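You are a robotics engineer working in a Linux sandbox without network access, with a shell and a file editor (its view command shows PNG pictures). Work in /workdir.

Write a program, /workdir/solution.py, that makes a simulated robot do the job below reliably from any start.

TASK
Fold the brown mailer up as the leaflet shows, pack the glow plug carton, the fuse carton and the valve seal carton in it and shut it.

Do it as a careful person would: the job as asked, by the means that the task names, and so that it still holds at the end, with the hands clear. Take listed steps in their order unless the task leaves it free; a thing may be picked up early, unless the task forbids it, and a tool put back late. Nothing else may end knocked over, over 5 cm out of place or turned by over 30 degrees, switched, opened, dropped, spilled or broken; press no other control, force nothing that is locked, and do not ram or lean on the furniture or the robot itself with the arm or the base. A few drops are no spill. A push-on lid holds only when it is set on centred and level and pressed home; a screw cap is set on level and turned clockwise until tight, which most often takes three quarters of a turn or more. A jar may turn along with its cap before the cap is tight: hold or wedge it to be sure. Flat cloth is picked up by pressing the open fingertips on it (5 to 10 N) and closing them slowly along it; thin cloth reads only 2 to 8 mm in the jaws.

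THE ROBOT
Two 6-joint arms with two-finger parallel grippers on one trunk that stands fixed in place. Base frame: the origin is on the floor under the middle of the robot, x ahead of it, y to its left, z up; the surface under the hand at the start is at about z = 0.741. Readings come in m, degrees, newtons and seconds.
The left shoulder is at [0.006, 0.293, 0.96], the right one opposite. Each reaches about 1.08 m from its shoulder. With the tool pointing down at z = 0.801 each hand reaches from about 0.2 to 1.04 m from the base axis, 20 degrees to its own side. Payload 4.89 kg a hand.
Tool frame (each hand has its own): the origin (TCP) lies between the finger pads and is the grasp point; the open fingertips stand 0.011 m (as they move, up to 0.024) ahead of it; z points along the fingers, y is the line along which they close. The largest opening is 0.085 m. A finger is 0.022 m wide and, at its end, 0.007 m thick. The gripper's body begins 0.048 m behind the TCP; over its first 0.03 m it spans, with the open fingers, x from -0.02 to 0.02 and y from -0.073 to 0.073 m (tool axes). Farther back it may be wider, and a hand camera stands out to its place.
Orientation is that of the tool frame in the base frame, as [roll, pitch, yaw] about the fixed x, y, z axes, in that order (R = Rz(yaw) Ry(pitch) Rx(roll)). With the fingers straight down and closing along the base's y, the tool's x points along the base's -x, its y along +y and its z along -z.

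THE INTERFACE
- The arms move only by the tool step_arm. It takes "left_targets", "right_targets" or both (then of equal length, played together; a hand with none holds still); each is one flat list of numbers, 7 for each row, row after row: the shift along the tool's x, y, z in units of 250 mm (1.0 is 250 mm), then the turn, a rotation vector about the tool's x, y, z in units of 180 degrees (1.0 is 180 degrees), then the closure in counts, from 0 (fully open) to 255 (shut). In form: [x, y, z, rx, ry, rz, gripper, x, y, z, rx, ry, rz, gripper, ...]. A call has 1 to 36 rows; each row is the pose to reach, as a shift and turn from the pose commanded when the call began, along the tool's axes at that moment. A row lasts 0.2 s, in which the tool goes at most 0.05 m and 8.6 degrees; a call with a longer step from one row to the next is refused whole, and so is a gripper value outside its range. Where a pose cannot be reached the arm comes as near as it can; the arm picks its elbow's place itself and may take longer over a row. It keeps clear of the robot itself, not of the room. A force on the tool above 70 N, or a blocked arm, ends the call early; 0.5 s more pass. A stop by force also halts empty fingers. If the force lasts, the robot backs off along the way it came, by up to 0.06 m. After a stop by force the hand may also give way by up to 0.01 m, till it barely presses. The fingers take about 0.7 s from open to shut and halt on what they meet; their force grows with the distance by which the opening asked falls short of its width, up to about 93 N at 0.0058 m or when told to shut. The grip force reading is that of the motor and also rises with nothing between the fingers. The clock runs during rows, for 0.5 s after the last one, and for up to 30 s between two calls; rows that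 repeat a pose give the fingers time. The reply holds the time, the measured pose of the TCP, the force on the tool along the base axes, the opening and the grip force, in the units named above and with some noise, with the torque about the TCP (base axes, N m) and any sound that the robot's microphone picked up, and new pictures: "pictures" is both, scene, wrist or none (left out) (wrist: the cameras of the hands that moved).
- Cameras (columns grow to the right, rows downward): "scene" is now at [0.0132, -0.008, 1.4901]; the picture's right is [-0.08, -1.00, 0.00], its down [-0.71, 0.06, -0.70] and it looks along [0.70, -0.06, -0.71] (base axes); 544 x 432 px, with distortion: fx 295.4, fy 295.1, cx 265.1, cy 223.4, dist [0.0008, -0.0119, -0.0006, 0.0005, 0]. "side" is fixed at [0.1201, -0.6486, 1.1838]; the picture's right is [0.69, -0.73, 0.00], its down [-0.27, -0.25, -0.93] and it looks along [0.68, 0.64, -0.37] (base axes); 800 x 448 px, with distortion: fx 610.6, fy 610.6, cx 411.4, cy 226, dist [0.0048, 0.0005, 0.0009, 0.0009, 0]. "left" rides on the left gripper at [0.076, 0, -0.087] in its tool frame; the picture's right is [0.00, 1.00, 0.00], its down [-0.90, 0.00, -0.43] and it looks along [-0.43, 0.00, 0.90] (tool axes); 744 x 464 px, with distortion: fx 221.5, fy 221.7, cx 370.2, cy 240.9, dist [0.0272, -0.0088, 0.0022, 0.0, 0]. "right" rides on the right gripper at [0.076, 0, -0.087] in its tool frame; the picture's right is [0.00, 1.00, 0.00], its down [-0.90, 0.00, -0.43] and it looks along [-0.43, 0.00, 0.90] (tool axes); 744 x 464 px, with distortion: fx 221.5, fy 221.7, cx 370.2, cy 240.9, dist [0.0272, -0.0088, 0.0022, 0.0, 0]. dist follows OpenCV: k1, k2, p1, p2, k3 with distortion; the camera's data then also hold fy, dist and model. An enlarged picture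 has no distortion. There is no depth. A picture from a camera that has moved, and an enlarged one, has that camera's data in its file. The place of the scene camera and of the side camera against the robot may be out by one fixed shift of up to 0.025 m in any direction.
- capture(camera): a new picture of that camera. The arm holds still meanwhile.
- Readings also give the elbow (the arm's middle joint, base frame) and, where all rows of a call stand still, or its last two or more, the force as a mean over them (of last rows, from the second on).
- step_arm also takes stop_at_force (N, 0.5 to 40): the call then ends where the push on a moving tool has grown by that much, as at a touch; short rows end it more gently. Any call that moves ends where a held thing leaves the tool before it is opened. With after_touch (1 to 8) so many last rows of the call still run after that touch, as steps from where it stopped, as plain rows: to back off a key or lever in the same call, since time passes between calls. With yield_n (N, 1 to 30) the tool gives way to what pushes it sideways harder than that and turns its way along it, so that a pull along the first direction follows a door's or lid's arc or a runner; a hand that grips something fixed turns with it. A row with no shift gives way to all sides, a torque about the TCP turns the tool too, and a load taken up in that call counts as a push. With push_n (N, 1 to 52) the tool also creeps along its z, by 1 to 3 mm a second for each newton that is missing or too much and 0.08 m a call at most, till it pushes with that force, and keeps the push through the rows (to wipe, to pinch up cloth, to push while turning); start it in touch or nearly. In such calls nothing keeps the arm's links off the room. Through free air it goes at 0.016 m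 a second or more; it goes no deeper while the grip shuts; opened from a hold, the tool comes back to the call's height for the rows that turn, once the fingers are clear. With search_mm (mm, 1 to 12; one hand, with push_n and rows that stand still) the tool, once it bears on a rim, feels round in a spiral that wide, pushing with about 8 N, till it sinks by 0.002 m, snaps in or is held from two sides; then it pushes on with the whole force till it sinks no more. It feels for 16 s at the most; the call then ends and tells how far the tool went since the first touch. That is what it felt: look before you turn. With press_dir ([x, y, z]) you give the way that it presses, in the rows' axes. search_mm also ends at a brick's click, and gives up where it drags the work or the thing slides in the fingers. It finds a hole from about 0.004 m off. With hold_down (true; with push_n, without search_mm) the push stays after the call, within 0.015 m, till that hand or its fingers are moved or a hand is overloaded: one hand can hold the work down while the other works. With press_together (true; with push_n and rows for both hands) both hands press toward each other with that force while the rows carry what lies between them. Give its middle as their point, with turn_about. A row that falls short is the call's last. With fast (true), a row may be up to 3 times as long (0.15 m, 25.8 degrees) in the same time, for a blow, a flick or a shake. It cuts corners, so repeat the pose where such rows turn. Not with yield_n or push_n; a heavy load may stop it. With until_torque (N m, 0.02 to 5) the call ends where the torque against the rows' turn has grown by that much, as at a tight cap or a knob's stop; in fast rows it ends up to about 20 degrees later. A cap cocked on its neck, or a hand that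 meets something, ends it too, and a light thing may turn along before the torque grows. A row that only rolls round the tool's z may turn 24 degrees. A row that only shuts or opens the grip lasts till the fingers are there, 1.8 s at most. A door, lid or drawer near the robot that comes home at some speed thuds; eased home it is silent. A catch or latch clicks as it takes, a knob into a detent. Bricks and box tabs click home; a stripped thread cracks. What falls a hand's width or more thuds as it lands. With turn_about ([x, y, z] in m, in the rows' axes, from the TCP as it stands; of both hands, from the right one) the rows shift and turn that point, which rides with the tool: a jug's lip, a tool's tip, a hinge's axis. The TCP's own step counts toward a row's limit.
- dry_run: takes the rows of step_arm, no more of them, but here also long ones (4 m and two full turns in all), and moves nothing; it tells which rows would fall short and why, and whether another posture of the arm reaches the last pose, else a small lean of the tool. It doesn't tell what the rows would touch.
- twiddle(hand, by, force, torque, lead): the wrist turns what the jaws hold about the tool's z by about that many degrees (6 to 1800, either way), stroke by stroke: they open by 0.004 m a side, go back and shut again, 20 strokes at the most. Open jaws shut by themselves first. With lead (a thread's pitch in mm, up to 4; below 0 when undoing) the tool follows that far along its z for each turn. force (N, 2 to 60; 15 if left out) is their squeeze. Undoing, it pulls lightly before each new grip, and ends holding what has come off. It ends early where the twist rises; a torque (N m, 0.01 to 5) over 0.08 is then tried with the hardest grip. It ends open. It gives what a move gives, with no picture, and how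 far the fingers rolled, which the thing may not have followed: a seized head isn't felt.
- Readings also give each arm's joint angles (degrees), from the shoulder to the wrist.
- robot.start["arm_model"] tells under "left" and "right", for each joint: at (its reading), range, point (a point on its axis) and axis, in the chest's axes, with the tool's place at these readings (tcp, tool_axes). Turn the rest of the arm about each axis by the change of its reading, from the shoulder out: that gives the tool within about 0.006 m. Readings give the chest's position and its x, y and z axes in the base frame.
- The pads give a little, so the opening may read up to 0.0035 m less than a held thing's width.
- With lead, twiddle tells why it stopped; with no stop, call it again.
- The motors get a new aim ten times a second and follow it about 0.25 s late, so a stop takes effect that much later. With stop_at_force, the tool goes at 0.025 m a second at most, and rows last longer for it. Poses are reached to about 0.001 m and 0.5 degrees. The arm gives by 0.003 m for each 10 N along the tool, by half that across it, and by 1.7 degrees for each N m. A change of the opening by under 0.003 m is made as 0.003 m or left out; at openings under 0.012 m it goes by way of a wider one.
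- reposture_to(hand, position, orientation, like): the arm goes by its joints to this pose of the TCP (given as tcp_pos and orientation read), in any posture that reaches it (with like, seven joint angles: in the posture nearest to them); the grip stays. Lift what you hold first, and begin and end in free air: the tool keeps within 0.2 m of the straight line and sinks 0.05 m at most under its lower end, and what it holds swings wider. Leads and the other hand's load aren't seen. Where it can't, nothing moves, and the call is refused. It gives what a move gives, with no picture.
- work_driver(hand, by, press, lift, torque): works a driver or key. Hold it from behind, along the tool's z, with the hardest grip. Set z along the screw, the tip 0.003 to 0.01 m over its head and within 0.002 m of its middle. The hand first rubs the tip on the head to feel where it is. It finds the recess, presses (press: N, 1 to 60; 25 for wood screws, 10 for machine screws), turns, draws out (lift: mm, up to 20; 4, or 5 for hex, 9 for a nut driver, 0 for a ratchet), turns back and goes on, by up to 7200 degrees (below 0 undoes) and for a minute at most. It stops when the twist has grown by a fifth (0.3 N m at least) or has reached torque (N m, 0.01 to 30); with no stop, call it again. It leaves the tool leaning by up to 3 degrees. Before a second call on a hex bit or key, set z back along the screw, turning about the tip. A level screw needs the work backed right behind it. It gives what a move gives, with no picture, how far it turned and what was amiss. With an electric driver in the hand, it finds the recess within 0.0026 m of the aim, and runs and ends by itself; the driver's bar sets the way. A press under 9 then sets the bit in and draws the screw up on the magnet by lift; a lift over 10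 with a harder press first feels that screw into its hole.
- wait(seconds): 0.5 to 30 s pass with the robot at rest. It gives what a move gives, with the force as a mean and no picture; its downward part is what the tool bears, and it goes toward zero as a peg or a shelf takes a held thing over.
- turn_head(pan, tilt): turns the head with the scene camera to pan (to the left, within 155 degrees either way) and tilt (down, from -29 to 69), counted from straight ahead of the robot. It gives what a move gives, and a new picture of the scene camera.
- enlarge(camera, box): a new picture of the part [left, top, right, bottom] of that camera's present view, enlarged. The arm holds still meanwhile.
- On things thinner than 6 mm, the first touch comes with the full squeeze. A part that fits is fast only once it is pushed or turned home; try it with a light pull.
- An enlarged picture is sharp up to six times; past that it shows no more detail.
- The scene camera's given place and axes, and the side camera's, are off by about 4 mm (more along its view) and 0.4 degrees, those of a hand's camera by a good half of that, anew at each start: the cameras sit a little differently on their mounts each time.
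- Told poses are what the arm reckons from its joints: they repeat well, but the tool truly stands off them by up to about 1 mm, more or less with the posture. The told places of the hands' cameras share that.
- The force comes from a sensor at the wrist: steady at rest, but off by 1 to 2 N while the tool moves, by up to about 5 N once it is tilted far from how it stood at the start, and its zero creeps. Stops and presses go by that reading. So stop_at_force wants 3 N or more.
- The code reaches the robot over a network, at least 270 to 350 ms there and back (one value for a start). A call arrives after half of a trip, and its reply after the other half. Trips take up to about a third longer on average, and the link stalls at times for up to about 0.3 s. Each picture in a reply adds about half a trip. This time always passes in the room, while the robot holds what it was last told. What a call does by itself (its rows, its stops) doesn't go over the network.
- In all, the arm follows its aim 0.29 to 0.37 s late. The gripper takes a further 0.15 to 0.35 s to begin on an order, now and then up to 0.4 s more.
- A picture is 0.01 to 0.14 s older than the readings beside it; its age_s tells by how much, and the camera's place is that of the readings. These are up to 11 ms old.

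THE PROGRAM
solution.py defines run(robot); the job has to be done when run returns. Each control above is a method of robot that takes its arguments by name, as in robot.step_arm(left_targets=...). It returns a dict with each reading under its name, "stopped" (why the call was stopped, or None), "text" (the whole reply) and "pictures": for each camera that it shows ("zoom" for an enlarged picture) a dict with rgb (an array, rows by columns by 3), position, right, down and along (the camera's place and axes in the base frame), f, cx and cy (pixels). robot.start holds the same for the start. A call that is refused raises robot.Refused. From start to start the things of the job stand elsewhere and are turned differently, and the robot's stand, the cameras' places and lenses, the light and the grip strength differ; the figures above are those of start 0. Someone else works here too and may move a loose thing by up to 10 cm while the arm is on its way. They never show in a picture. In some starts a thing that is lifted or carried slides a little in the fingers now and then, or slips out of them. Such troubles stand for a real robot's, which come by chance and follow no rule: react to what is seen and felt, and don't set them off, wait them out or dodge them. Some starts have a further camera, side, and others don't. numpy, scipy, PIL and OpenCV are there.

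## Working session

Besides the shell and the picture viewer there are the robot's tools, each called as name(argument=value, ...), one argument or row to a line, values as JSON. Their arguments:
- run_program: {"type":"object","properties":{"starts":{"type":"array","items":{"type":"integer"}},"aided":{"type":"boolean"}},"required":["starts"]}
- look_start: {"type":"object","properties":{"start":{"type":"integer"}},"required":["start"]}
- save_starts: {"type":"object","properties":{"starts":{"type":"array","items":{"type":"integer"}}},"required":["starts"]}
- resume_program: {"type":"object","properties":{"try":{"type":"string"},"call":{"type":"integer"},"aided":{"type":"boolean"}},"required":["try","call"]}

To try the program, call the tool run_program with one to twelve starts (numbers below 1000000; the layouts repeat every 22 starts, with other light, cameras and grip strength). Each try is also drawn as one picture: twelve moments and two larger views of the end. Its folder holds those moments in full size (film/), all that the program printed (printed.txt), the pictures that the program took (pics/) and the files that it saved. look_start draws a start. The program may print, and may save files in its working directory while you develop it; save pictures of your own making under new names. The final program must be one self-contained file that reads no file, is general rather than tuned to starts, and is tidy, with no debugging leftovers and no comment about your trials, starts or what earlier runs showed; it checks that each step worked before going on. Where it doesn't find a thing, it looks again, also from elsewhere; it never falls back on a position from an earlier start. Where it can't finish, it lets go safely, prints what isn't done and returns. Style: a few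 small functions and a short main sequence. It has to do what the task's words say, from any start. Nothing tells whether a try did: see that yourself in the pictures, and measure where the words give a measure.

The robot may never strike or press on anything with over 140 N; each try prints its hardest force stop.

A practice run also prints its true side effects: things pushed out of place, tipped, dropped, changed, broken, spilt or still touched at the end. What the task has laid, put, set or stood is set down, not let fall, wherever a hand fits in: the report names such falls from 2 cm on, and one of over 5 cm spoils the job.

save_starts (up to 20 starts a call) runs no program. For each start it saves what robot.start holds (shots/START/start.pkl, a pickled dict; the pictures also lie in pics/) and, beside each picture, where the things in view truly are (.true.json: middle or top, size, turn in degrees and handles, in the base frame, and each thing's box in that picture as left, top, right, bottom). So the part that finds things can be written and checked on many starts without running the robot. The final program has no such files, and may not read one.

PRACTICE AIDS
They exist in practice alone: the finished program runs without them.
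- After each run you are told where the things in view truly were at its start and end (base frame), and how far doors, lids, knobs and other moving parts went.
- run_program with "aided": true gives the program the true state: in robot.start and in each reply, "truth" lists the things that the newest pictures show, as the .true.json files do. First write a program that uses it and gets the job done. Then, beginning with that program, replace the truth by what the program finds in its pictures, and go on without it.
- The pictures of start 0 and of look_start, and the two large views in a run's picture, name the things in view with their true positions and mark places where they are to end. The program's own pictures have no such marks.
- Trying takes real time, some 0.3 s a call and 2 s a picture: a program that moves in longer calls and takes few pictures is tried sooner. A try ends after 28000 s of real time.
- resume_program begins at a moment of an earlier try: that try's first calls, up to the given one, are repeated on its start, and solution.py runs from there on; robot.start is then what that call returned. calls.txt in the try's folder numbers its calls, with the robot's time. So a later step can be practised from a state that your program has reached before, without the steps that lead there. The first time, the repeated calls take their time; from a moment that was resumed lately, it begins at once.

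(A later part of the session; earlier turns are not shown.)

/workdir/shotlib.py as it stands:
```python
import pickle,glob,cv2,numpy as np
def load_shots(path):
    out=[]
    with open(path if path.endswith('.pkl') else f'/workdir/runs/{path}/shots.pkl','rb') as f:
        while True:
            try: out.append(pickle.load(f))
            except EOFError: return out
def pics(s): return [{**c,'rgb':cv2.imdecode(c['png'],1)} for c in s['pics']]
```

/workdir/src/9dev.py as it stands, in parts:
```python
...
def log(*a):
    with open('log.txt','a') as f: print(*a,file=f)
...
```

```bash
cd /workdir && cat lg.sh; grep -n "STAGE" runs/098_start300010/log.txt; awk '/STAGE prepare_sides/{p=1} p' runs/098_start300010/log.txt | cut -c1-200 | head -130
```

```text
# lg.sh RUN START FROM TO [pattern]
f=$(find /workdir/runs/$1_start$2 -name log.txt); awk -v a=${3:-0} -v b=${4:-99999} '{ if ($1+0>0) n=$1+0; if (n>=a && n<=b) print }' $f | grep -E "${5:-.}" | grep -v "park<[^!]*$" | sed -E 's/\[ +/[/g; s/ +/ /g; s/\. / /g; s/\.\]/]/g' | cut -c1-${6:-210}
14:25 ==== STAGE clear_way
50:58 ==== STAGE raise_walls
90:103 ==== STAGE prepare_sides
162:190 ==== STAGE close_sides
214:247 ==== STAGE close_sides
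225:261 ==== STAGE close_sides
103 ==== STAGE prepare_sides
104 209s shove<prepare_side | r [ -1.1 -91.5  82.8] F[0 1 0] w39.2 g0.1
105 211s shove<prepare_side | r [ -1.1 -72.   36.7] F[0 1 0] w39.2 g0.1
106 213s shove<prepare_side | r [ -0.9 -69.6  38. ] F[0 1 0] w2.8 g16.9
107 215s slide<shove | r [ -0.8 -69.5  41.9] F[0 1 0] w2.8 g18.0
108 218s slide<shove | r [ -1.  -70.   37.8] F[1 1 0] w2.8 g17.3
109 220s shove<prepare_side | r [ -1.1 -71.8  37.4] F[0 1 0] w39.9 g0.0
110 222s shove<prepare_side | r [ -0.4 -91.6  82.7] F[0 1 0] w39.9 g0.0
111 226s park<shove | r [271.7 -36.5 219.9] F[0 1 0] w39.9 g0.0
114    LOOK shove<prepare_side q0.52 moved [-0.1 -0.1] 0.2 err [0.7 1.1 0.1] l=-1/2 lbe=0/-7
115 232s press<prepare_side | r [38.6  7.5 17. ] F[ 0 -1  1] w30.1 g0.0
116 234s press<prepare_side | r [38.7  8.2  5.1] F[ 1 -4 17] w31.1 g2.5
117 235s bear<press | r [38.6  8.6  5. ] F[ 1 -5 24] w31.8 g3.8
118 238s fold_ear<fold_ears | l [-181.9   95.6   25.7] F[0 0 0] | r [38.6  8.6  5. ] F[ 1 -5 24] w31.8 g4.1
119 240s fold_ear<fold_ears | l [-137.2   95.4   15.7] F[0 0 0] | r [38.6  8.7  5. ] F[ 1 -5 24] w31.8 g4.1
120 246s fold_ear<fold_ears | l [-59.9  36.9  31.5] F[ 0 -1  2] | r [38.6  8.7  5. ] F[ 1 -5 24] w31.8 g3.5
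121 249s fold_ear<fold_ears | l [-126.    32.4   32.9] F[0 0 2] | r [38.6  8.9  5.1] F[ 2 -5 24] w31.8 g3.9
122 250s fold_ear<fold_ears | l [-171.1   32.5  112.7] F[0 1 2] | r [38.6  8.8  5.1] F[ 2 -3 24] w31.8 g3.4
123 253s fold_ear<fold_ears | l [-181.9  -96.7   25.9] F[0 1 3] | r [38.6  8.8  5.1] F[ 1 -4 24] w31.8 g3.2
124 254s fold_ear<fold_ears | l [-136.4  -96.7   15.6] F[0 1 3] | r [38.6  8.8  5.1] F[ 0 -3 24] w31.8 g3.4
125 261s fold_ear<fold_ears | l [-60.5 -36.4  32. ] F[-1  0 -1] | r [38.6  8.8  5.1] F[ 1 -3 24] w31.5 g3.3
126 263s fold_ear<fold_ears | l [-126.   -33.3   33. ] F[1 1 2] | r [38.5  8.9  5.1] F[ 1 -3 24] w31.5 g3.3
127 265s fold_ear<fold_ears | l [-170.7  -33.5  112.5] F[0 0 1] | r [38.4  8.9  5.1] F[ 2 -3 24] w31.5 g3.9
128 268s park<fold_ears | l [-267.6  -62.2  220.6] F[1 0 1] | r [38.4  8.9  5.1] F[ 1 -3 24] w31.5 g3.5
131    LOOK fold_ears<prepare_side q0.43 moved [-0.2 -0.2] -0.0 err [ 0.6 -0.1  0.2] fw=61/62 bw=63/64 lfe=77/77 lbe=77/78 rbe=0/-7
132 273s crease_side<prepare_side | l [-180.9  -77.   -11.2] F[0 1 4] | r [38.6  9.1  5.1] F[ 1 -3 24] w31.5 g3.5
133 275s crease_side<prepare_side | l [-150.3  -41.3  -46.2] F[-1  0  3] | r [38.6  9.1  5.1] F[ 0 -3 24] w31.5 g3.4
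134 281s crease_side<prepare_side | l [-106.4  -41.3   55.2] F[-1  2  3] | r [38.6  9.7  5.1] F[ 0 -2 23] w31.5 g3.6
135 284s crease_side<prepare_side | l [-151.5  -41.6   17.3] F[0 1 3] | r [38.6  9.6  5.1] F[ 1 -2 24] w31.5 g2.9
136 285s crease_side<prepare_side | l [-186.   -77.4   36.7] F[1 1 3] | r [38.6  9.6  5.1] F[ 1 -2 24] w31.5 g3.2
137 288s park<crease_side | l [-267.3  -62.6  219.7] F[0 0 1] | r [38.5  9.6  5.1] F[ 0 -2 24] w31.5 g3.3
140    LOOK crease_side<prepare_side q0.44 moved [-0.1  2. ] -1.0 err [ 0.6  1.  -0.2] low=41/nan rbe=0/-7
141 292s release<prepare_side | r [38.3  6.7 23. ] F[-1 -1  0] w30.1 g0.0 !! STOP stopped in row 4 (right hand): the held thing left the tool; the commanded pose is now the measured one
142 293s release<prepare_side | l [-266.   -68.9  219.4] F[0 0 1] | r [38.3  6.8 24.9] F[-1 -1  0] w30.1 g0.0
143 297s park<release | r [273.1 -32.7 219.5] F[0 1 0] w30.1 g0.0
146    LOOK prepare_side<prepare_sides q0.53 moved [-0.1  0.3] 0.2 err [0.5 1.3 0. ] rbe=0/-7
147 304s press<prepare_side | l [-38.3   7.2  18.8] F[1 0 0] w30.8 g0.0
148 306s press<prepare_side | l [-38.1   7.3   5. ] F[-1 -4 13] w31.1 g2.8
149 308s bear<press | l [-38.1   7.6   4.8] F[-1 -5 21] w31.5 g4.4
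150 309s bear<press | l [-38.2   8.    4.6] F[-1 -6 26] w32.5 g5.8
151 312s fold_ear<fold_ears | l [-38.2   8.1   4.6] F[-1 -6 26] w32.5 g5.7 | r [181.1  94.9  25.9] F[-4 -2  1]
152 314s fold_ear<fold_ears | l [-38.2   8.1   4.6] F[ 0 -6 26] w32.5 g5.6 | r [135.7  94.3  15.7] F[-3 -2  1]
153 320s fold_ear<fold_ears | l [-38.2   8.2   4.6] F[-1 -6 26] w32.5 g5.7 | r [59.7 35.  31.4] F[0 0 1]
154 323s fold_ear<fold_ears | l [-38.2   8.2   4.6] F[-2 -7 26] w32.5 g5.2 | r [125.7  32.1  32.4] F[-3 -1  1]
155 325s fold_ear<fold_ears | l [-38.1   8.3   4.6] F[-1 -5 26] w32.5 g5.5 | r [169.6  32.8 112.3] F[-3 -1  1]
156 328s fold_ear<fold_ears | l [-38.2   8.2   4.6] F[-1 -4 26] w32.5 g5.1 | r [181.5 -97.2  26.3] F[-2  0  1]
157 330s fold_ear<fold_ears | l [-38.2   8.2   4.7] F[ 0 -4 26] w31.8 g5.4 | r [136.5 -97.   15.9] F[-2 -1  1]
158 337s fold_ear<fold_ears | l [-38.1   8.4   4.7] F[ 0 -4 26] w31.8 g4.9 | r [ 60.  -36.8  32.5] F[0 0 0]
159 339s fold_ear<fold_ears | l [-38.1   8.4   4.7] F[-1 -4 26] w31.8 g4.7 | r [126.2 -33.4  33. ] F[-3 -1  1]
160 341s fold_ear<fold_ears | l [-38.1   8.4   4.7] F[-1 -4 26] w31.8 g4.7 | r [170.5 -33.3 113.2] F[-3 -2  1]
161 344s park<fold_ears | l [-38.1   8.4   4.7] F[-1 -4 26] w31.8 g5.2 | r [271.9 -33.5 220.9] F[0 1 0]
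164    LOOK fold_ears<prepare_side q0.37 moved [ 0.1 -0.6] 0.1 err [0.6 0.7 0.2] l=-5/0 rfe=77/78 rbe=76/78
165 349s crease_side<prepare_side | l [-38.1   9.    4.7] F[-1 -4 26] w31.8 g4.6 | r [180.2 -78.8 -10.6] F[-1  1  1]
166 351s crease_side<prepare_side | l [-38.2   9.1   4.7] F[ 0 -4 26] w31.8 g4.4 | r [149.9 -43.5 -45.9] F[-2  1  1]
167 357s crease_side<prepare_side | l [-38.1   9.4   4.5] F[ 0 -3 26] w31.5 g4.7 | r [106.4 -43.4  55.6] F[0 1 1]
168 360s crease_side<prepare_side | l [-38.1   9.3   4.5] F[-1 -3 26] w31.5 g4.5 | r [151.2 -43.7  17.4] F[-2  0  1]
169 361s crease_side<prepare_side | l [-38.1   9.4   4.4] F[-1 -3 25] w31.5 g3.9 | r [186.5 -79.4  37.3] F[-2  1  1]
170 364s park<crease_side | l [-38.    9.5   4.5] F[ 0 -3 26] w31.5 g4.2 | r [272.5 -34.8 220.3] F[0 0 0]
173    LOOK crease_side<prepare_side q0.38 moved [0.3 1.2] 0.5 err [0.9 0.9 0.7] row=41/nan
174 368s release<prepare_side | l [-38.1   7.2  22.4] F[0 0 0] w20.3 g0.1 !! STOP stopped in row 4 (left hand): the held thing left the tool; the commanded pose is now the measured one
175 369s release<prepare_side | l [-38.5   8.   22.7] F[0 0 0] w30.1 g0.1 | r [272.  -38.1 219.9] F[0 0 0]
176 374s park<release | l [-267.   -63.2  219.9] F[1 0 1] w30.1 g0.0
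179    LOOK prepare_side<prepare_sides q0.49 moved [-0.1  0.9] -0.2 err [0.7 1.8 0.2] l=1/2
180 379s shove<prepare_sides | l [  -0.5 -101.2   77.3] F[0 0 2] w41.3 g0.1
181 381s shove<prepare_sides | l [ -1.1 -75.4  34. ] F[0 0 2] w41.3 g0.2
182 384s shove<prepare_sides | l [ -0.9 -70.3  36.4] F[1 0 1] w2.8 g17.4
183 386s slide<shove | l [ -1.  -70.3  40.4] F[1 0 1] w2.8 g17.2
184 389s slide<shove | l [ -0.8 -70.1  36.6] F[1 0 1] w2.8 g17.2
185 392s shove<prepare_sides | l [ -1.  -76.1  34.6] F[1 0 2] w39.9 g0.1
186 393s shove<prepare_sides | l [  -1.2 -101.1   77.5] F[0 1 2] w39.9 g0.0
187 398s park<shove | l [-267.9  -62.8  220. ] F[1 0 1] w39.9 g0.0
190    LOOK shove<prepare_sides q0.55 moved [-0.1  1.8] -0.3 err [0.7 1.  0.2] fw=66/69 bw=60/60
190 ==== STAGE close_sides
191 403s draw_walls_up<close_right_side | l [-100.4    0.1   84.9] F[0 0 0] w85.1 g0.0
192 405s draw_walls_up<close_right_side | l [-100.6    0.6   69.7] F[0 0 6] w85.8 g0.4
193 414s draw_walls_up<close_right_side | l [-96.5   0.7  60.9] F[ 0 -1  7] w39.5 g0.0
196    LOOK close_right_side<close_sides q0.39 moved [-0.3  0.4] 0.1 err [0.4 1.3 0.5] fw=88/88
197 418s roll_side<close_side | l [-96.2   0.5  61.1] F[ 0 -1  8] w39.5 g0.6 | r [276.4  14.4  59.6] F[0 2 0] w61.9 g0.0
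198 422s roll_side<close_side | l [-96.2   0.6  61.1] F[ 0 -1  7] w39.5 g0.1 | r [148.   14.9 127. ] F[1 2 0] w61.9 g0.0
199 426s roll_side<close_side | r [81.2 15.  77. ] F[0 2 0] w61.9 g0.0
200 430s roll_side<close_side | r [91.9 16.6 28.1] F[-2  6 10] w14.7 g0.0
201 433s latch_side<close_side | r [94.8 16.7 28. ] F[-1  6  6] w3.2 g17.5
202 435s latch_side<close_side | r [94.7 16.6 28.1] F[-1  1  1] w9.5 g0.1
203 437s latch_side<close_side | r [94.6 19.7 24.6] F[ 0 13 25] w10.5 g1.5
204 439s latch_side<close_side | r [94.7 20.  24.1] F[ 1 12 33] w10.5 g1.0
205 440s latch_side<close_side | r [94.7 20.  24.1] F[ 2 11 41] w10.5 g0.7
206 442s latch_side<close_side | r [94.7 20.  24.1] F[ 3 10 49] w10.5 g0.9
207 443s latch_side<close_side | r [94.8 20.1 24.3] F[ 3  9 57] w10.5 g1.8
208 445s latch_side<close_side | r [94.9 19.  24.1] F[ 0 12 17] w10.1 g0.6
209 448s latch_side<close_side | r [96.3 14.9 25.3] F[4 3 1] w3.2 g16.8
210 450s latch_side<close_side | r [96.5 14.9 25.2] F[0 1 0] w10.1 g0.1
211 452s latch_side<close_side | r [94.3 17.5 22. ] F[ 1  7 20] w10.5 g0.7
212 454s latch_side<close_side | r [94.6 17.7 21.6] F[ 1  8 26] w10.5 g1.3
213 455s latch_side<close_side | r [94.8 15.9 12.4] F[ 1  5 20] w10.5 g0.8
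214 457s latch_side<close_side | r [94.5 16.2 12.1] F[ 0  4 27] w10.5 g1.7
215 458s latch_side<close_side | r [94.3 16.3 11.7] F[ 1  5 35] w10.9 g2.1
216 460s latch_side<close_side | r [94.3 16.5 11.2] F[-1  5 41] w10.9 g2.3
217 462s latch_side<close_side | r [94.7 13.9 15.5] F[0 2 0] w10.1 g0.1
218 464s latch_side<close_side | r [96.2 15.4 25. ] F[3 2 0] w3.2 g16.9
219 466s latch_side<close_side | r [95.3 14.5 25.2] F[0 2 0] w10.1 g0.1
220 468s latch_side<close_side | r [94.9 14.6 13.3] F[0 3 4] w10.1 g0.3
221 470s latch_side<close_side | r [94.6 15.2 12.4] F[ 0  5 11] w10.5 g0.7
222 472s latch_side<close_side | r [94.8 15.5 12. ] F[ 1  4 19] w10.5 g1.6
223 473s latch_side<close_side | r [94.8 15.9 11.9] F[ 1  3 25] w10.5 g1.2
224 475s latch_side<close_side | r [94.2 16.3 11.2] F[ 0  6 31] w10.9 g2.6
225 476s latch_side<close_side | r [94.5 16.5 10.6] F[-1  5 38] w10.9 g2.2
226 478s latch_side<close_side | r [94.1 13.9 14.8] F[-3  2 -2] w10.1 g0.4
227 481s latch_side<close_side | r [96.9 14.5 24.6] F[3 2 0] w3.8 g17.6
228 482s latch_side<close_side | r [94.7 14.7 25.6] F[0 2 0] w10.1 g0.0
229 485s latch_side<close_side | r [95.2 14.7 13.3] F[1 2 4] w10.1 g1.1
230 486s latch_side<close_side | r [95.3 15.3 12.2] F[ 1  5 11] w10.5 g0.6
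231 488s latch_side<close_side | r [95.  16.2 10.8] F[ 1  6 16] w10.5 g1.5
232 490s latch_side<close_side | r [95.1 16.6 10.2] F[ 1  8 23] w10.5 g1.7
233 491s latch_side<close_side | r [95.2 16.5 10.3] F[ 2  6 32] w10.9 g1.8
234 492s latch_side<close_side | r [95.  16.4 10.1] F[ 2  5 37] w10.9 g2.0
235 494s latch_side<close_side | r [94.4 14.2 15.1] F[-2  2 -1] w10.1 g0.6
236 496s latch_side<close_side | r [94.5 13.8 30.3] F[0 2 0] w70.7 g0.1
237 498s latch_side<close_side | r [94.7 13.7 90.7] F[0 2 0] w70.7 g0.0
238 501s park<latch_side | r [271.5 -37.3 221.1] F[0 1 0] w70.7 g0.2
241    LOOK close_side<close_right_side q0.33 moved [ 3.1 -5.5] -1.7 err [ 0.3 -0.3  0.1] low=38/10 rbe=90/78 row=5/nan
242 507s let_go<persist | l [-98.7   2.7 148.1] F[ 1  0 -1] w41.6 g0.0
243 511s park<let_go | l [-264.9  -71.8  219.7] F[1 0 1] w41.6 g0.1 | r [273.  -27.5 219.8] F[0 1 0] w70.7 g0.1
244 513s persist | l [-206.1 -131.7  339.3] F[1 0 1] w85.1 g0.0 | r [ 193.  -100.5  338.2] F[0 1 0] w85.1 g0.1
247    LOOK persist q0.54 moved [-0.4  1.2] -0.2 err [-0.1  0.9  0.5] fw=66/67 bw=73/74 l=-1/-1 tf=0/1 lfe=2/77 lbe=76/nan low=10/nan llw=0/0 rfe=24/64 rbe=76/78 row=10/10 rwt=90/0 riw=90/0 rlw=0/1
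247 ==== STAGE close_sides
248 523s draw_walls_up<close_right_side | l [-100.7    0.6   85.9] F[1 0 0] w85.1 g0.0
249 525s draw_walls_up<close_right_side | l [-100.6    1.9   70.1] F[0 0 4] w85.8 g0.0
250 528s draw_walls_up<close_right_side | l [-96.8   2.9  64.3] F[-3  0 11] w40.3 g2.2
253    LOOK close_right_side<close_sides q0.40 moved [ 1.1 -0.6] 0.2 err [0.9 0.3 0.1] fw=81/68 l=-8/-11 lfe=5/77 lbe=81/86
254 533s roll_side<close_side | r [303.5  14.8   5. ] F[ 0 -1  5] w63.3 g1.1 !! STOP stopped in row 10 (right hand): the force on the tool passed its limit at 70 N (the readings are from after the sto
```

View /workdir/runs/098_start300010/film.png

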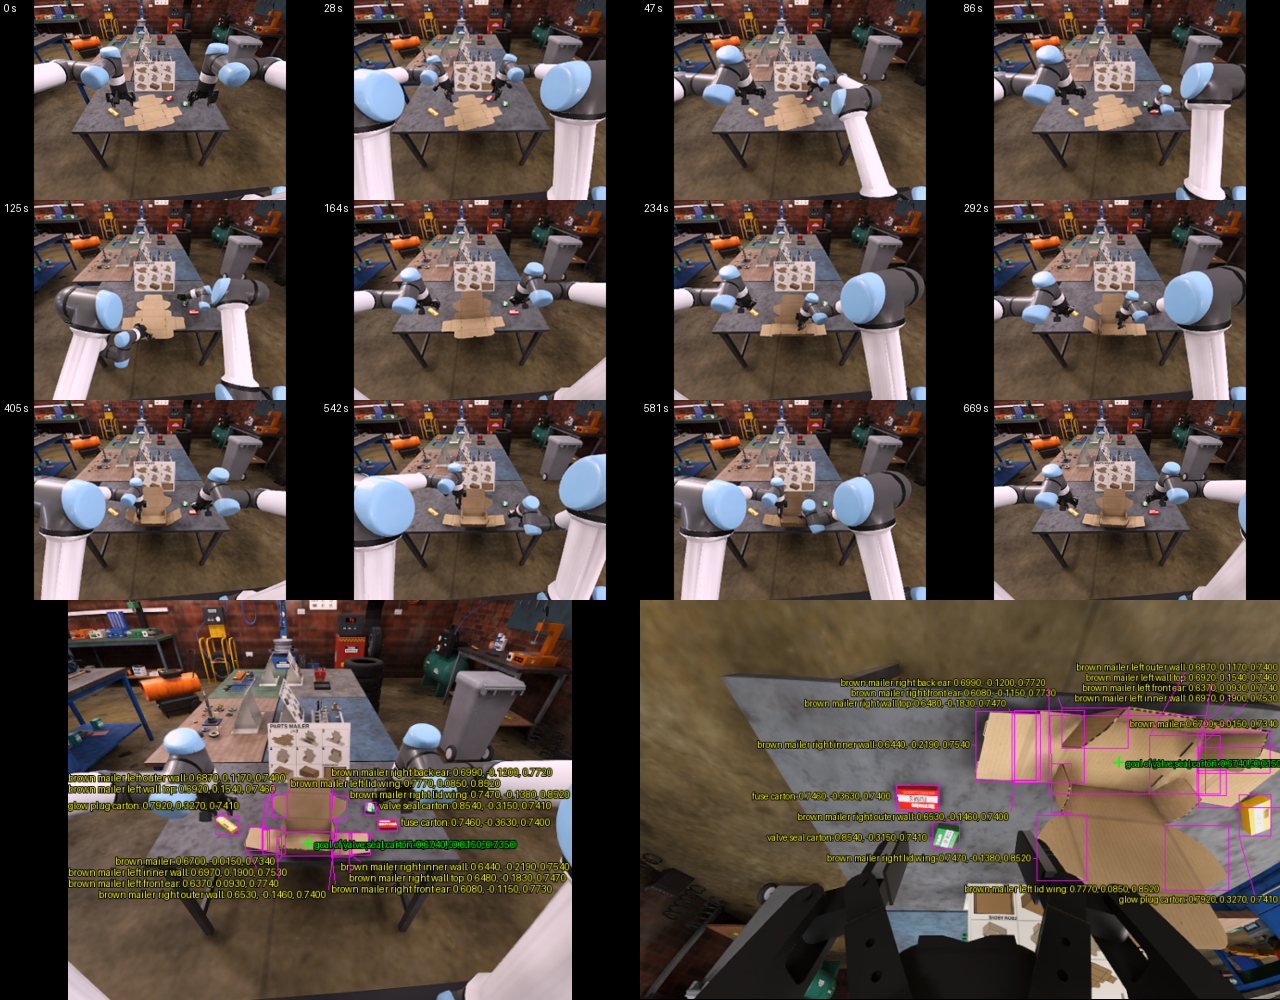

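```bash
cd /workdir && cat tmp/sh.py; python3 tmp/sh.py 098_start300010 140:012 190:012; grep -h "LOOK crease_side" runs/09[58]*/log.txt | grep -oE "(low|row)=[^ ]*" | sort | uniq -c | sort -k2 | head -60
```

```text
import sys; sys.path.insert(0,'/workdir')
from shotlib import *
# sh.py RUN call[:cam] ...
S=load_shots(sys.argv[1]); ims=[]
for a in sys.argv[2:]:
    c,_,k=a.partition(':'); s=min(S,key=lambda s:abs(s['call']-int(c)))
    for i in k or '0':
        p=pics(s)[int(i)]['rgb']; f=min(400/p.shape[0],600/p.shape[1]); p=cv2.resize(p,None,fx=f,fy=f,interpolation=cv2.INTER_AREA); ims.append(cv2.copyMakeBorder(p,0,402-p.shape[0],0,602-p.shape[1],0))
ims+=[0*ims[0]]*(-len(ims)%3*(len(ims)>3)); cv2.imwrite('/workdir/tmp/a.png',np.vstack([np.hstack(ims[i:i+3]) for i in range(0,len(ims),3)])[...,::-1])
      2 low=41/41
     21 low=41/nan
      1 low=42/nan
      1 row=0/nan
     19 row=41/nan
      5 row=42/nan
```

View /workdir/tmp/a.png

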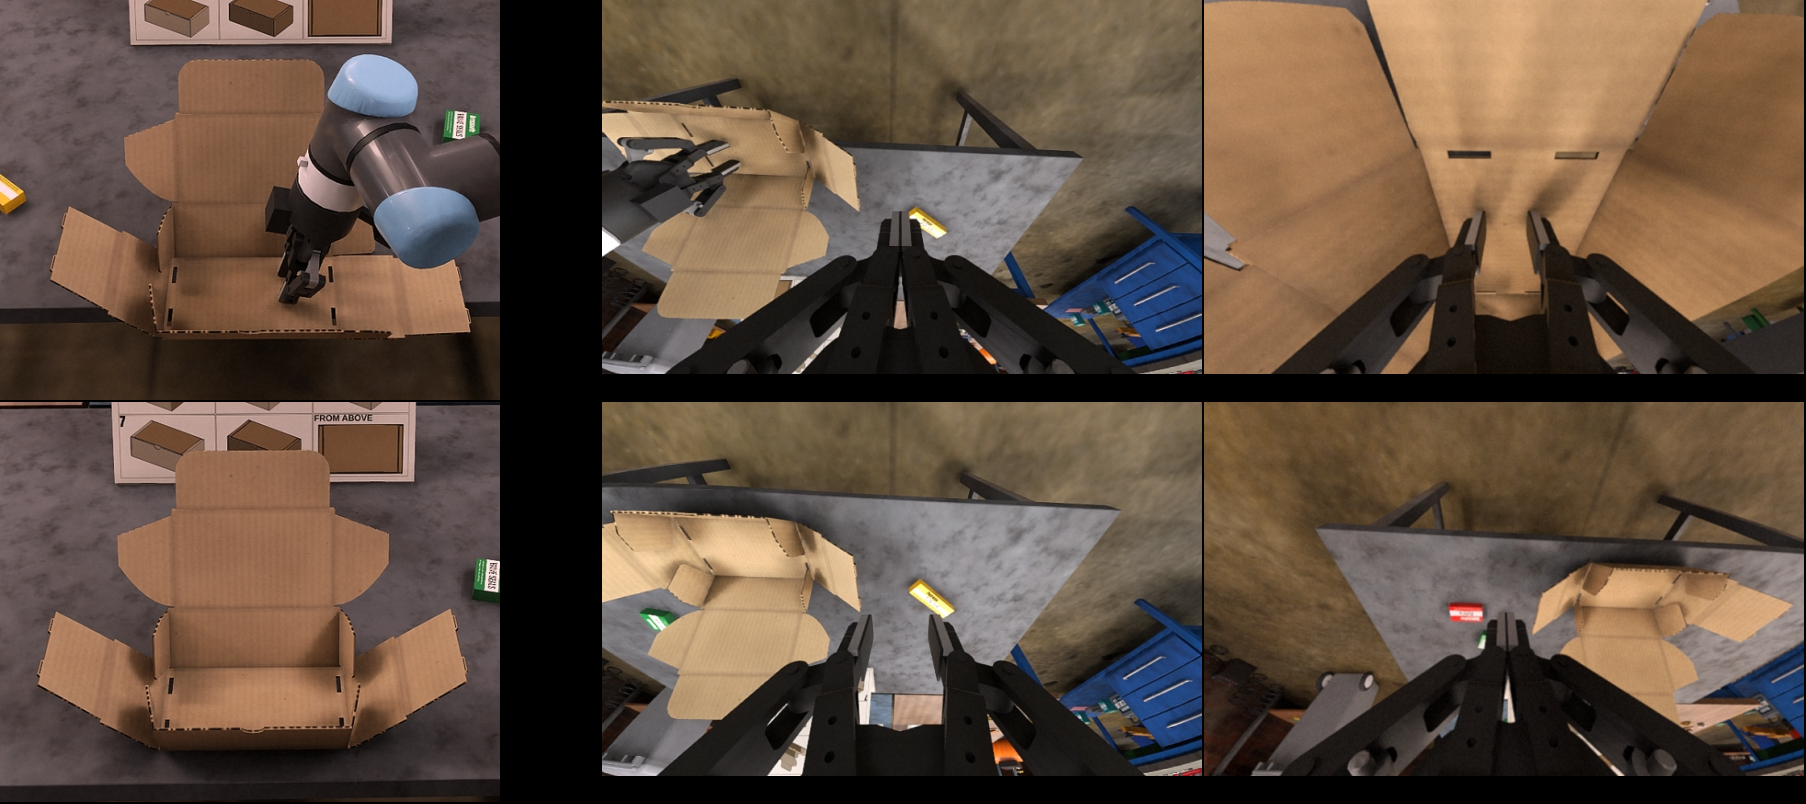

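```bash
cd /workdir && python3 tmp/sh.py 098_start300010 196:012 241:012; sed -n 186,202p runs/098_start300010/calls.txt | cut -c1-200; cat > tmp/t1.py <<'E'
import sys; sys.path.insert(0,'/workdir')
from shotlib import *
S=load_shots('098_start300010')
for s in S:
    if 170<s['call']<250:
        print(s['call'],{n[13:]:t['now'] for n,t in s['truth'].items() if 'now' in t}, s['truth'].get('brown mailer',{}).get('centre'))
E
python3 tmp/t1.py
```

```text
186 393.3 s step_arm
187 397.6 s step_arm
188 397.9 s enlarge
189 398.4 s capture
190 398.9 s capture
191 403.2 s step_arm
192 405.2 s step_arm
193 413.5 s step_arm
194 413.8 s enlarge
195 414.4 s capture
196 414.8 s capture
197 417.8 s step_arm
198 421.5 s step_arm
199 426.0 s step_arm
200 430.4 s step_arm
201 432.7 s step_arm
202 434.9 s step_arm
173 {'left back ear': 78.2, 'back wall': 64.3, 'left outer wall': 41.4, 'left front ear': 77.0, 'front wall': 61.3, 'left wall top': 1.0, 'lid': 0.5, 'left inner wall': 0.2, 'left lid wing': 0.0, 'right back ear': 77.8, 'right front ear': 77.5} [0.595, -0.009, 0.734]
179 {'right inner wall': 0.2, 'left inner wall': 0.2, 'right wall top': 0.4, 'left wall top': 1.0, 'right lid wing': 1.4, 'left front ear': 77.0, 'right front ear': 77.5, 'right outer wall': 41.5, 'left lid wing': 0.0, 'left outer wall': 41.4, 'right back ear': 77.8} [0.595, -0.009, 0.734]
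190 {'left inner wall': 0.2, 'right inner wall': 0.2, 'left wall top': 1.0, 'right wall top': 0.4, 'left front ear': 77.0, 'left outer wall': 40.2, 'left lid wing': 0.0, 'right front ear': 77.5, 'left back ear': 78.1, 'right outer wall': 40.0, 'right back ear': 77.7} [0.679, -0.013, 0.734]
196 {'left back ear': 83.8, 'left front ear': 83.2, 'left outer wall': 40.2, 'left wall top': 1.0, 'left lid wing': 0.0, 'left inner wall': 0.2, 'back wall': 84.1, 'front wall': 87.7, 'lid': -0.7, 'tuck flap': 1.1, 'right back ear': 77.6} [0.679, -0.013, 0.734]
241 {'left back ear': 77.7, 'left front ear': 77.2, 'left lid wing': 0.0, 'left outer wall': 9.8, 'left wall top': 0.7, 'left inner wall': 0.1, 'back wall': 85.0, 'front wall': 90.6, 'lid': -1.0, 'tuck flap': 1.1, 'right back ear': 77.8} [0.675, -0.016, 0.734]
247 {'right lid wing': 1.2, 'right front ear': 64.5, 'tuck flap': 1.1, 'left lid wing': 0.0, 'left front ear': 77.0, 'right inner wall': 0.2, 'right wall top': 0.4, 'right back ear': 77.8, 'left inner wall': 0.1, 'lid': -1.0, 'right outer wall': 10.3} [0.675, -0.016, 0.734]
```

View /workdir/tmp/a.png

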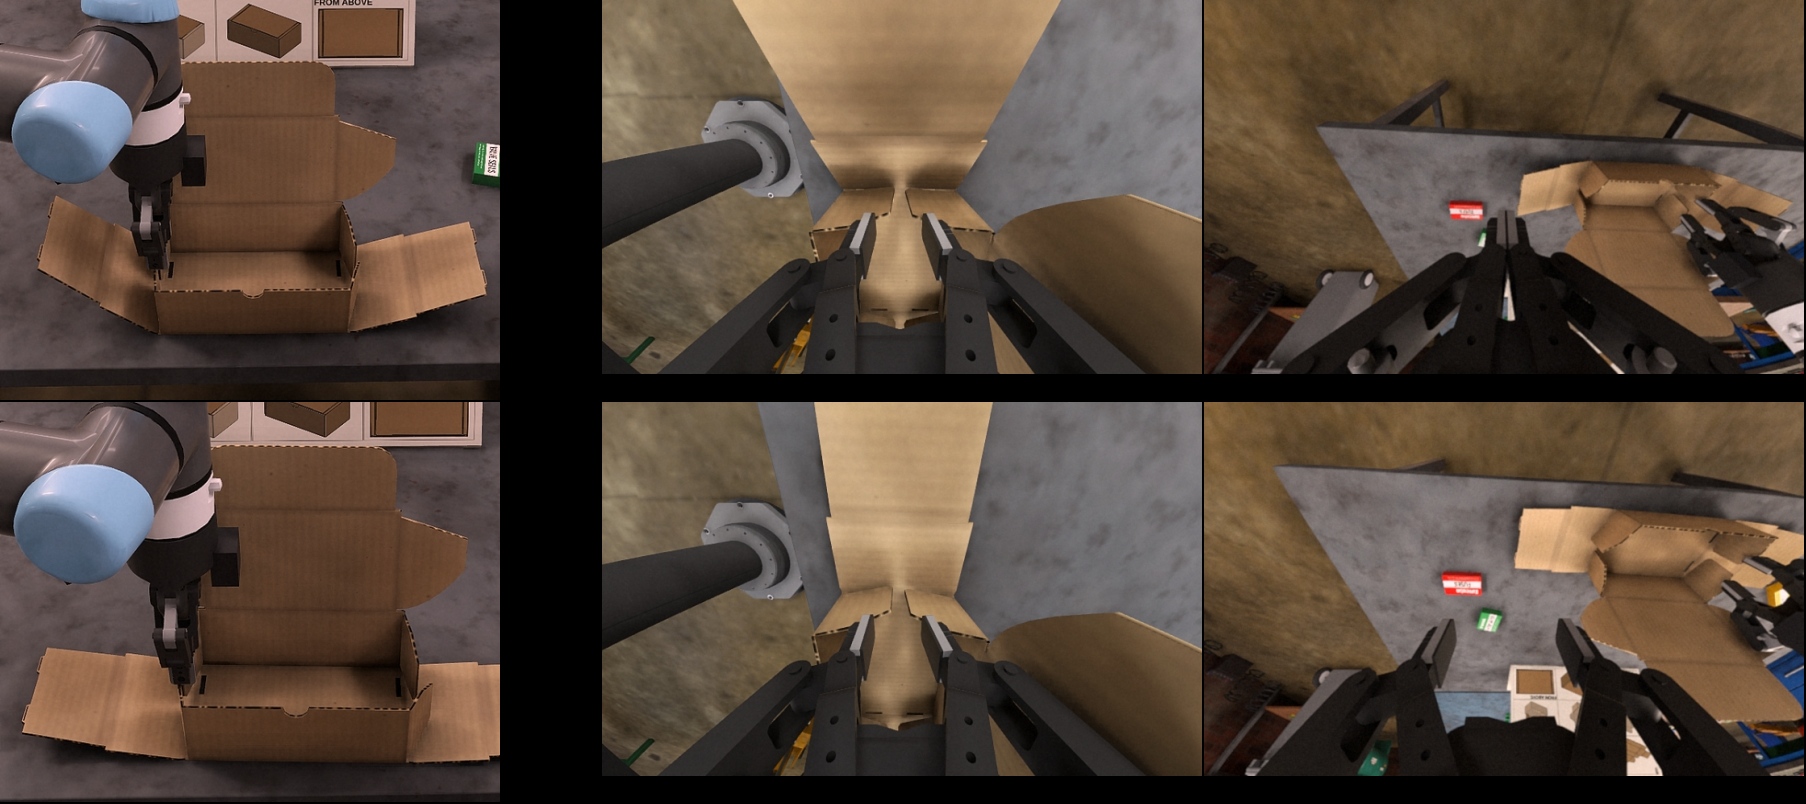

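```bash
cd /workdir && cat > tmp/t1.py <<'E'
import sys,glob,re,os; sys.path.insert(0,'/workdir')
from shotlib import *
for d in sorted(glob.glob('runs/09[0158]_start*')):
    try: L=open(d+'/log.txt').read().split('\n'); S=load_shots(os.path.basename(d))
    except Exception as e: continue
    l=[x for x in L if 'draw_walls_up' in x][:3]
    if len(l)<3: continue
    t=[int(x.split()[1][:-1]) for x in l]
    out=[]
    for s in S:
        if 'close_' in s['where'] or s['where'].startswith('shove<prepare_sides'):
            T={n[13:]:t['now'] for n,t in s['truth'].items() if 'now' in t}
            out.append(f"{T.get('left outer wall',-1):.0f}/{T.get('right outer wall',-1):.0f}")
    print(d[5:],t[2]-t[1],re.sub(' +',' ',l[2].split('|')[1]),*out[:5])
E
python3 tmp/t1.py
```

```text
090_start160039 9  l [-96.7 1.4 60.7] F[0 0 6] w41.5 g0 41/41 30/-1 28/-1 28/90 -1/90
090_start22008 13  l [-95.3 0. 61.4] F[-1 0 8] w39.6 g0 40/42 29/-1 27/-1 27/90 -1/90
090_start229054 13  l [-95.2 1. 61.4] F[-2 0 6] w40.0 g0 41/40 41/-1 39/-1 39/90 -1/90
090_start298070 9  l [-96.1 0.2 59.9] F[-1 -1 7] w39.6 g0 40/41 39/-1 32/-1 32/90 -1/90
090_start367085 4  l [-95.8 -0.6 59.9] F[-1 -1 6] w40.8 g0 41/41 36/-1 37/-1 37/90 -1/90
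090_start436101 13  l [-96.7 2.1 61.3] F[-2 0 7] w40.5 g0 41/41 41/-1 34/-1 34/90 -1/90
090_start505116 13  l [-94.9 1.6 61.2] F[-1 0 6] w41.7 g0 41/41 41/-1 41/-1 40/90 -1/90
090_start574132 8  l [-95.6 0.8 61.8] F[-1 0 6] w36.9 g0 41/42 39/-1 38/-1 38/90 -1/90
090_start643147 21  l [-96.5 1.3 60.9] F[-1 0 6] w38.9 g0 40/40 40/-1 37/-1 37/90 -1/90
090_start712156 13  l [-95.1 0.8 62.2] F[-2 0 6] w40.5 g0 41/41 41/-1 38/-1 37/90 -1/90
090_start781167 21  l [-96.7 0.5 60.7] F[-1 -1 8] w39.7 g0 41/41 32/-1 30/-1 30/90 -1/90
090_start91023 4  l [-95.4 0.9 61.4] F[ 0 -1 6] w39.2 g0 40/41 40/-1 34/-1 34/90 -1/90
091_start160039 7  l [-95.3 1.7 61.5] F[-1 0 7] w39.5 g0 41/41 32/-1 29/-1 29/90 -1/90
091_start22008 13  l [-96.6 1.8 60.4] F[-1 0 8] w40.9 g0 40/41 29/-1 29/-1 29/90 -1/90
091_start222 17  l [-95.9 0.9 61.4] F[-1 0 6] w40.8 g0 41/41 40/-1 39/-1 38/90 -1/90
091_start367085 9  l [-96.4 1.7 60.3] F[-1 0 6] w39.3 g0 41/41 40/-1 39/-1 39/90 -1/90
091_start436101 8  l [-96.7 0.4 60.1] F[-2 0 5] w41.1 g0 41/41 38/-1 36/-1 36/90 -1/90
095_start160039 8  l [-97. 1.2 59.6] F[-1 0 6] w40.5 g0.0 41/41 31/-1 28/-1 28/90 -1/90
095_start22008 13  l [-95.9 0.7 61.5] F[-1 0 8] w39.6 g0.1 40/41 28/-1 30/-1 30/90 -1/90
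095_start300001 12  l [-96.8 0.8 60.8] F[-2 0 6] w39.7 g0.2 41/41 38/-1 31/-1 31/90 -1/90
095_start300002 13  l [-95.6 1.5 60.6] F[-1 0 6] w40.7 g0.2 40/41 38/-1 34/-1 34/90 -1/90
095_start300003 12  l [-96.4 0.7 60.8] F[ 0 -1 7] w40.3 g0.1 42/41 41/-1 35/-1 35/90 -1/90
095_start300004 9  l [-95. -0.2 60.5] F[-2 0 5] w40.3 g0.1 40/41 40/-1 36/-1 36/90 -1/90
095_start300005 9  l [-96.7 0.4 59.7] F[ 0 -1 8] w38.2 g0.0 41/41 38/-1 33/-1 33/90 -1/90
095_start300006 8  l [-96.5 1.1 61. ] F[-1 0 6] w41.2 g0.1 40/40 40/-1 35/-1 35/90 -1/90
095_start300007 22  l [-95.9 1.1 60.4] F[-1 0 6] w39.5 g0.1 41/40 41/-1 31/-1 31/90 -1/90
095_start300008 12  l [-96.5 0.3 61. ] F[-2 -1 6] w40.0 g0.1 41/41 41/-1 40/-1 40/90 -1/90
095_start300009 7  l [-96.8 0.8 62.2] F[-1 -1 4] w46.5 g0.0 !! STOP stopped in row 5 (left hand): the held thing left the tool; the commanded pose is now the measured one 41/40 41/-1 37/-1 37/90 -1/90
095_start436101 13  l [-96.2 1.2 60.6] F[-2 0 6] w40.7 g0.1 41/40 39/-1 34/-1 34/90 -1/90
098_start300010 9  l [-96.5 0.7 60.9] F[ 0 -1 7] w39.5 g0.0 40/40 40/-1 10/-1 10/-1 10/-1
098_start300011 13  l [-96.5 -0.4 60.5] F[0 0 5] w40.4 g0.1 40/40 38/-1 34/-1 34/90 -1/90
098_start300012 12  l [-96.4 1.6 61.2] F[-1 0 7] w40.4 g0.0 40/41 36/-1 33/-1 33/90 -1/90
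098_start300013 17  l [-96. 0.6 61. ] F[-1 -1 6] w40.5 g0.1 40/40 40/-1 34/-1 34/90 -1/90
098_start300014 22  l [-97.1 2. 60.8] F[-2 1 6] w41.9 g0.5 40/40 38/-1 36/-1 36/90 -1/90
098_start300015 13  l [-94.6 0.8 61.6] F[-1 0 6] w40.0 g0.1 40/40 40/-1 39/-1 38/90 -1/90
098_start300016 8  l [-96.7 1.8 60.8] F[-1 0 6] w40.5 g0.0 41/41 35/-1 34/-1 34/90 -1/90
098_start300017 13  l [-96.2 0.9 62. ] F[-1 0 4] w37.6 g0.1 !! STOP stopped in row 6 (left hand): the held thing left the tool; the commanded pose is now the measured one 40/39 35/-1 33/-1 33/90 -1/90
098_start300018 17  l [-96.5 0.8 59.7] F[-2 -1 6] w39.3 g0.1 41/40 41/-1 35/-1 35/90 -1/90
098_start300019 12  l [-95.5 0.3 62. ] F[-1 0 5] w39.6 g0.1 40/41 40/-1 35/-1 35/90 -1/90
098_start300020 18  l [-95.6 0. 59.6] F[-1 0 6] w39.1 g0.1 40/41 40/-1 35/-1 35/90 -1/90
098_start300021 7  l [-96.5 0.7 60.1] F[-1 1 6] w39.6 g0.1 40/40 37/-1 33/-1 33/90 -1/90
```

```bash
cd /workdir && grep -h "latch_side<close_side" runs/09[0158]*/log.txt | grep -oE "w[0-9.]+ g[0-9.]+" | awk '{g=substr($2,2)+0; if (g>12) print $1}' | sort | uniq -c; sh lg.sh 098 300011 0 9999 "roll_side|latch_side|close_(left|right)_side" 170 | head -50
```

```text
      1 w10.7
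      3 w10.8
      3 w11.2
      2 w12.5
      3 w12.9
      2 w13.2
      1 w13.5
      1 w13.6
      1 w13.9
      1 w14.4
      3 w14.5
      2 w14.7
      2 w14.8
      2 w14.9
      2 w15.1
      2 w15.2
      2 w15.5
      1 w15.7
      1 w15.8
      5 w16.0
      1 w16.1
      1 w16.3
     14 w16.5
      2 w16.6
      8 w16.7
      6 w16.8
     10 w17.2
      4 w17.3
      1 w17.5
      7 w17.6
      1 w17.7
      1 w17.9
      2 w18.0
      2 w18.3
      2 w18.5
      3 w18.7
      2 w19.1
      3 w19.2
      5 w19.5
      1 w19.6
      1 w19.9
      7 w20.0
      4 w20.3
      2 w20.5
      1 w20.8
      1 w20.9
      1 w21.1
      1 w21.8
      1 w22.4
      7 w3.2
      1 w3.8
      6 w9.1
     40 w9.2
     18 w9.3
      4 w9.4
      2 w9.5
     11 w9.6
     23 w9.7
205 437s draw_walls_up<close_right_side | l [-100.4 -0.7 84.6] F[0 0 0] w85.2 g0.0
206 439s draw_walls_up<close_right_side | l [-100.4 0.4 70.9] F[-1 0 7] w86.1 g1.7
207 452s draw_walls_up<close_right_side | l [-96.5 -0.4 60.5] F[0 0 5] w40.4 g0.1
210 LOOK close_right_side<close_sides q0.51 moved [-0 -0] 0.1 err [-0.8 -0.5 -0.4] row=30/nan
211 456s roll_side<close_side | r [288 14.7 40.2] F[0 2 0] w62.8 g0.0
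212 460s roll_side<close_side | r [148.2 15 127 ] F[1 3 -1] w62.4 g0.0
213 464s roll_side<close_side | r [81.5 15.2 76.9] F[1 2 1] w62.4 g0.1
214 470s roll_side<close_side | r [91.1 14.8 25.5] F[-4 3 5] w21.2 g22.9
215 472s latch_side<close_side | r [93.9 14.7 26.4] F[-2 -1 4] w16.8 g32.8
216 474s latch_side<close_side | r [94.8 14.4 26.5] F[2 2 0] w14.8 g23.7
217 476s latch_side<close_side | r [94.5 14.4 26 ] F[5 -5 28] w14.4 g22.2
218 479s latch_side<close_side | r [95.7 14.5 15.2] F[6 -2 18] w10.8 g5.5
219 480s latch_side<close_side | r [95.7 14.6 15 ] F[7 -3 24] w10.8 g4.6
220 481s latch_side<close_side | r [95.6 14.6 14.8] F[8 -4 33] w10.4 g5.1
221 483s latch_side<close_side | r [95.5 14.5 14.7] F[9 -5 41] w10.4 g5.1
222 484s latch_side<close_side | r [95.4 14.5 14.5] F[10 -5 50] w10.4 g5.1
223 486s latch_side<close_side | r [95.5 14.2 15 ] F[5 2 1] w10.8 g4.8
224 489s latch_side<close_side | r [95.8 15.3 23.3] F[2 2 -5] w9.6 g44.0
225 491s latch_side<close_side | r [96.3 15.6 23.5] F[3 2 0] w9.6 g3.2
226 494s latch_side<close_side | r [96.3 15.3 14.6] F[5 2 6] w9.2 g3.5 !! heard: click, click
227 495s latch_side<close_side | r [96 15.3 14.1] F[5 1 14] w9.2 g3.3
228 496s latch_side<close_side | r [96.2 15 13.2] F[6 0 20] w9.2 g3.0
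229 498s latch_side<close_side | r [96.1 15 12.9] F[7 -1 27] w9.6 g3.5
230 499s latch_side<close_side | r [95.9 15.1 12.4] F[7 -1 36] w9.6 g4.2
231 501s latch_side<close_side | r [96 14.9 13.9] F[3 2 -1] w9.2 g2.7
232 503s latch_side<close_side | r [95.1 14.8 29.6] F[0 2 -2] w24.4 g0.1
233 504s latch_side<close_side | r [95.2 14.5 89.9] F[1 2 -1] w24.4 g0.1
237 LOOK close_side<close_right_side q0.49 moved [-0.3 -0.6] 0.3 err [-1.2 -0.1 0.5] low=34/34 row=89/nan
238 511s release<close_right_side | l [-95.6 0 87.1] F[0 -1 -1] w39.6 g0.1
242 LOOK close_right_side<close_sides q0.55 moved [0.7 0.1] 0.1 err [-0.6 0 0.2]
243 520s grip_wall<close_left_side | r [94.4 -39.4 88 ] F[0 1 0] w29.6 g0.0
244 521s grip_wall<close_left_side | r [94.6 -19.6 45.2] F[0 1 0] w29.6 g0.0
245 524s grip_wall<close_left_side | r [94.5 -19.4 43.6] F[1 -1 5] w9.6 g43.7
246 525s grip_wall<close_left_side | r [94.5 -19.3 43.7] F[1 0 5] w9.6 g43.9
249 LOOK grip_wall<close_left_side q0.50 moved [-0.8 0.4] -0.2 err [-0.3 -0.5 0.3]
250 529s roll_side<close_side | l [-285.2 15.4 47 ] F[-1 1 0] w62.4 g0.0
251 533s roll_side<close_side | l [-148.4 15 127.2] F[-2 1 0] w62.4 g0.1
252 538s roll_side<close_side | l [-82.2 14.8 77.8] F[-1 2 2] w62.8 g0.6
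253 543s roll_side<close_side | l [-90.8 14.5 24.1] F[5 1 3] w22.0 g35.4
254 546s latch_side<close_side | l [-95.5 15.5 25.6] F[-1 -1 2] w9.2 g21.1
255 548s latch_side<close_side | l [-95.5 14.8 24 ] F[0 1 -1] w9.6 g3.4
256 550s latch_side<close_side | l [-95.5 15.7 15.1] F[-2 -1 8] w9.6 g3.2 !! heard: click, click
257 551s latch_side<close_side | l [-95.4 15.7 14.7] F[-2 -1 14] w9.6 g3.0
258 553s latch_side<close_side | l [-95.4 15.7 13.7] F[-3 -2 20] w9.6 g2.3
259 554s latch_side<close_side | l [-95.4 15.5 13.3] F[-3 -1 28] w9.2 g3.1
260 556s latch_side<close_side | l [-95.3 15.5 12.9] F[-4 -3 33] w9.2 g2.8
261 557s latch_side<close_side | l [-95.2 15.5 12.7] F[-5 -6 42] w9.2 g2.6
262 559s latch_side<close_side | l [-95.3 14.8 14.3] F[-1 2 -1] w9.2 g3.1
263 561s latch_side<close_side | l [-95.4 14.7 29.7] F[-1 1 -1] w24.4 g0.0
264 562s latch_side<close_side | l [-95.4 14.8 89.5] F[-1 1 -1] w24.4 g0.1
```

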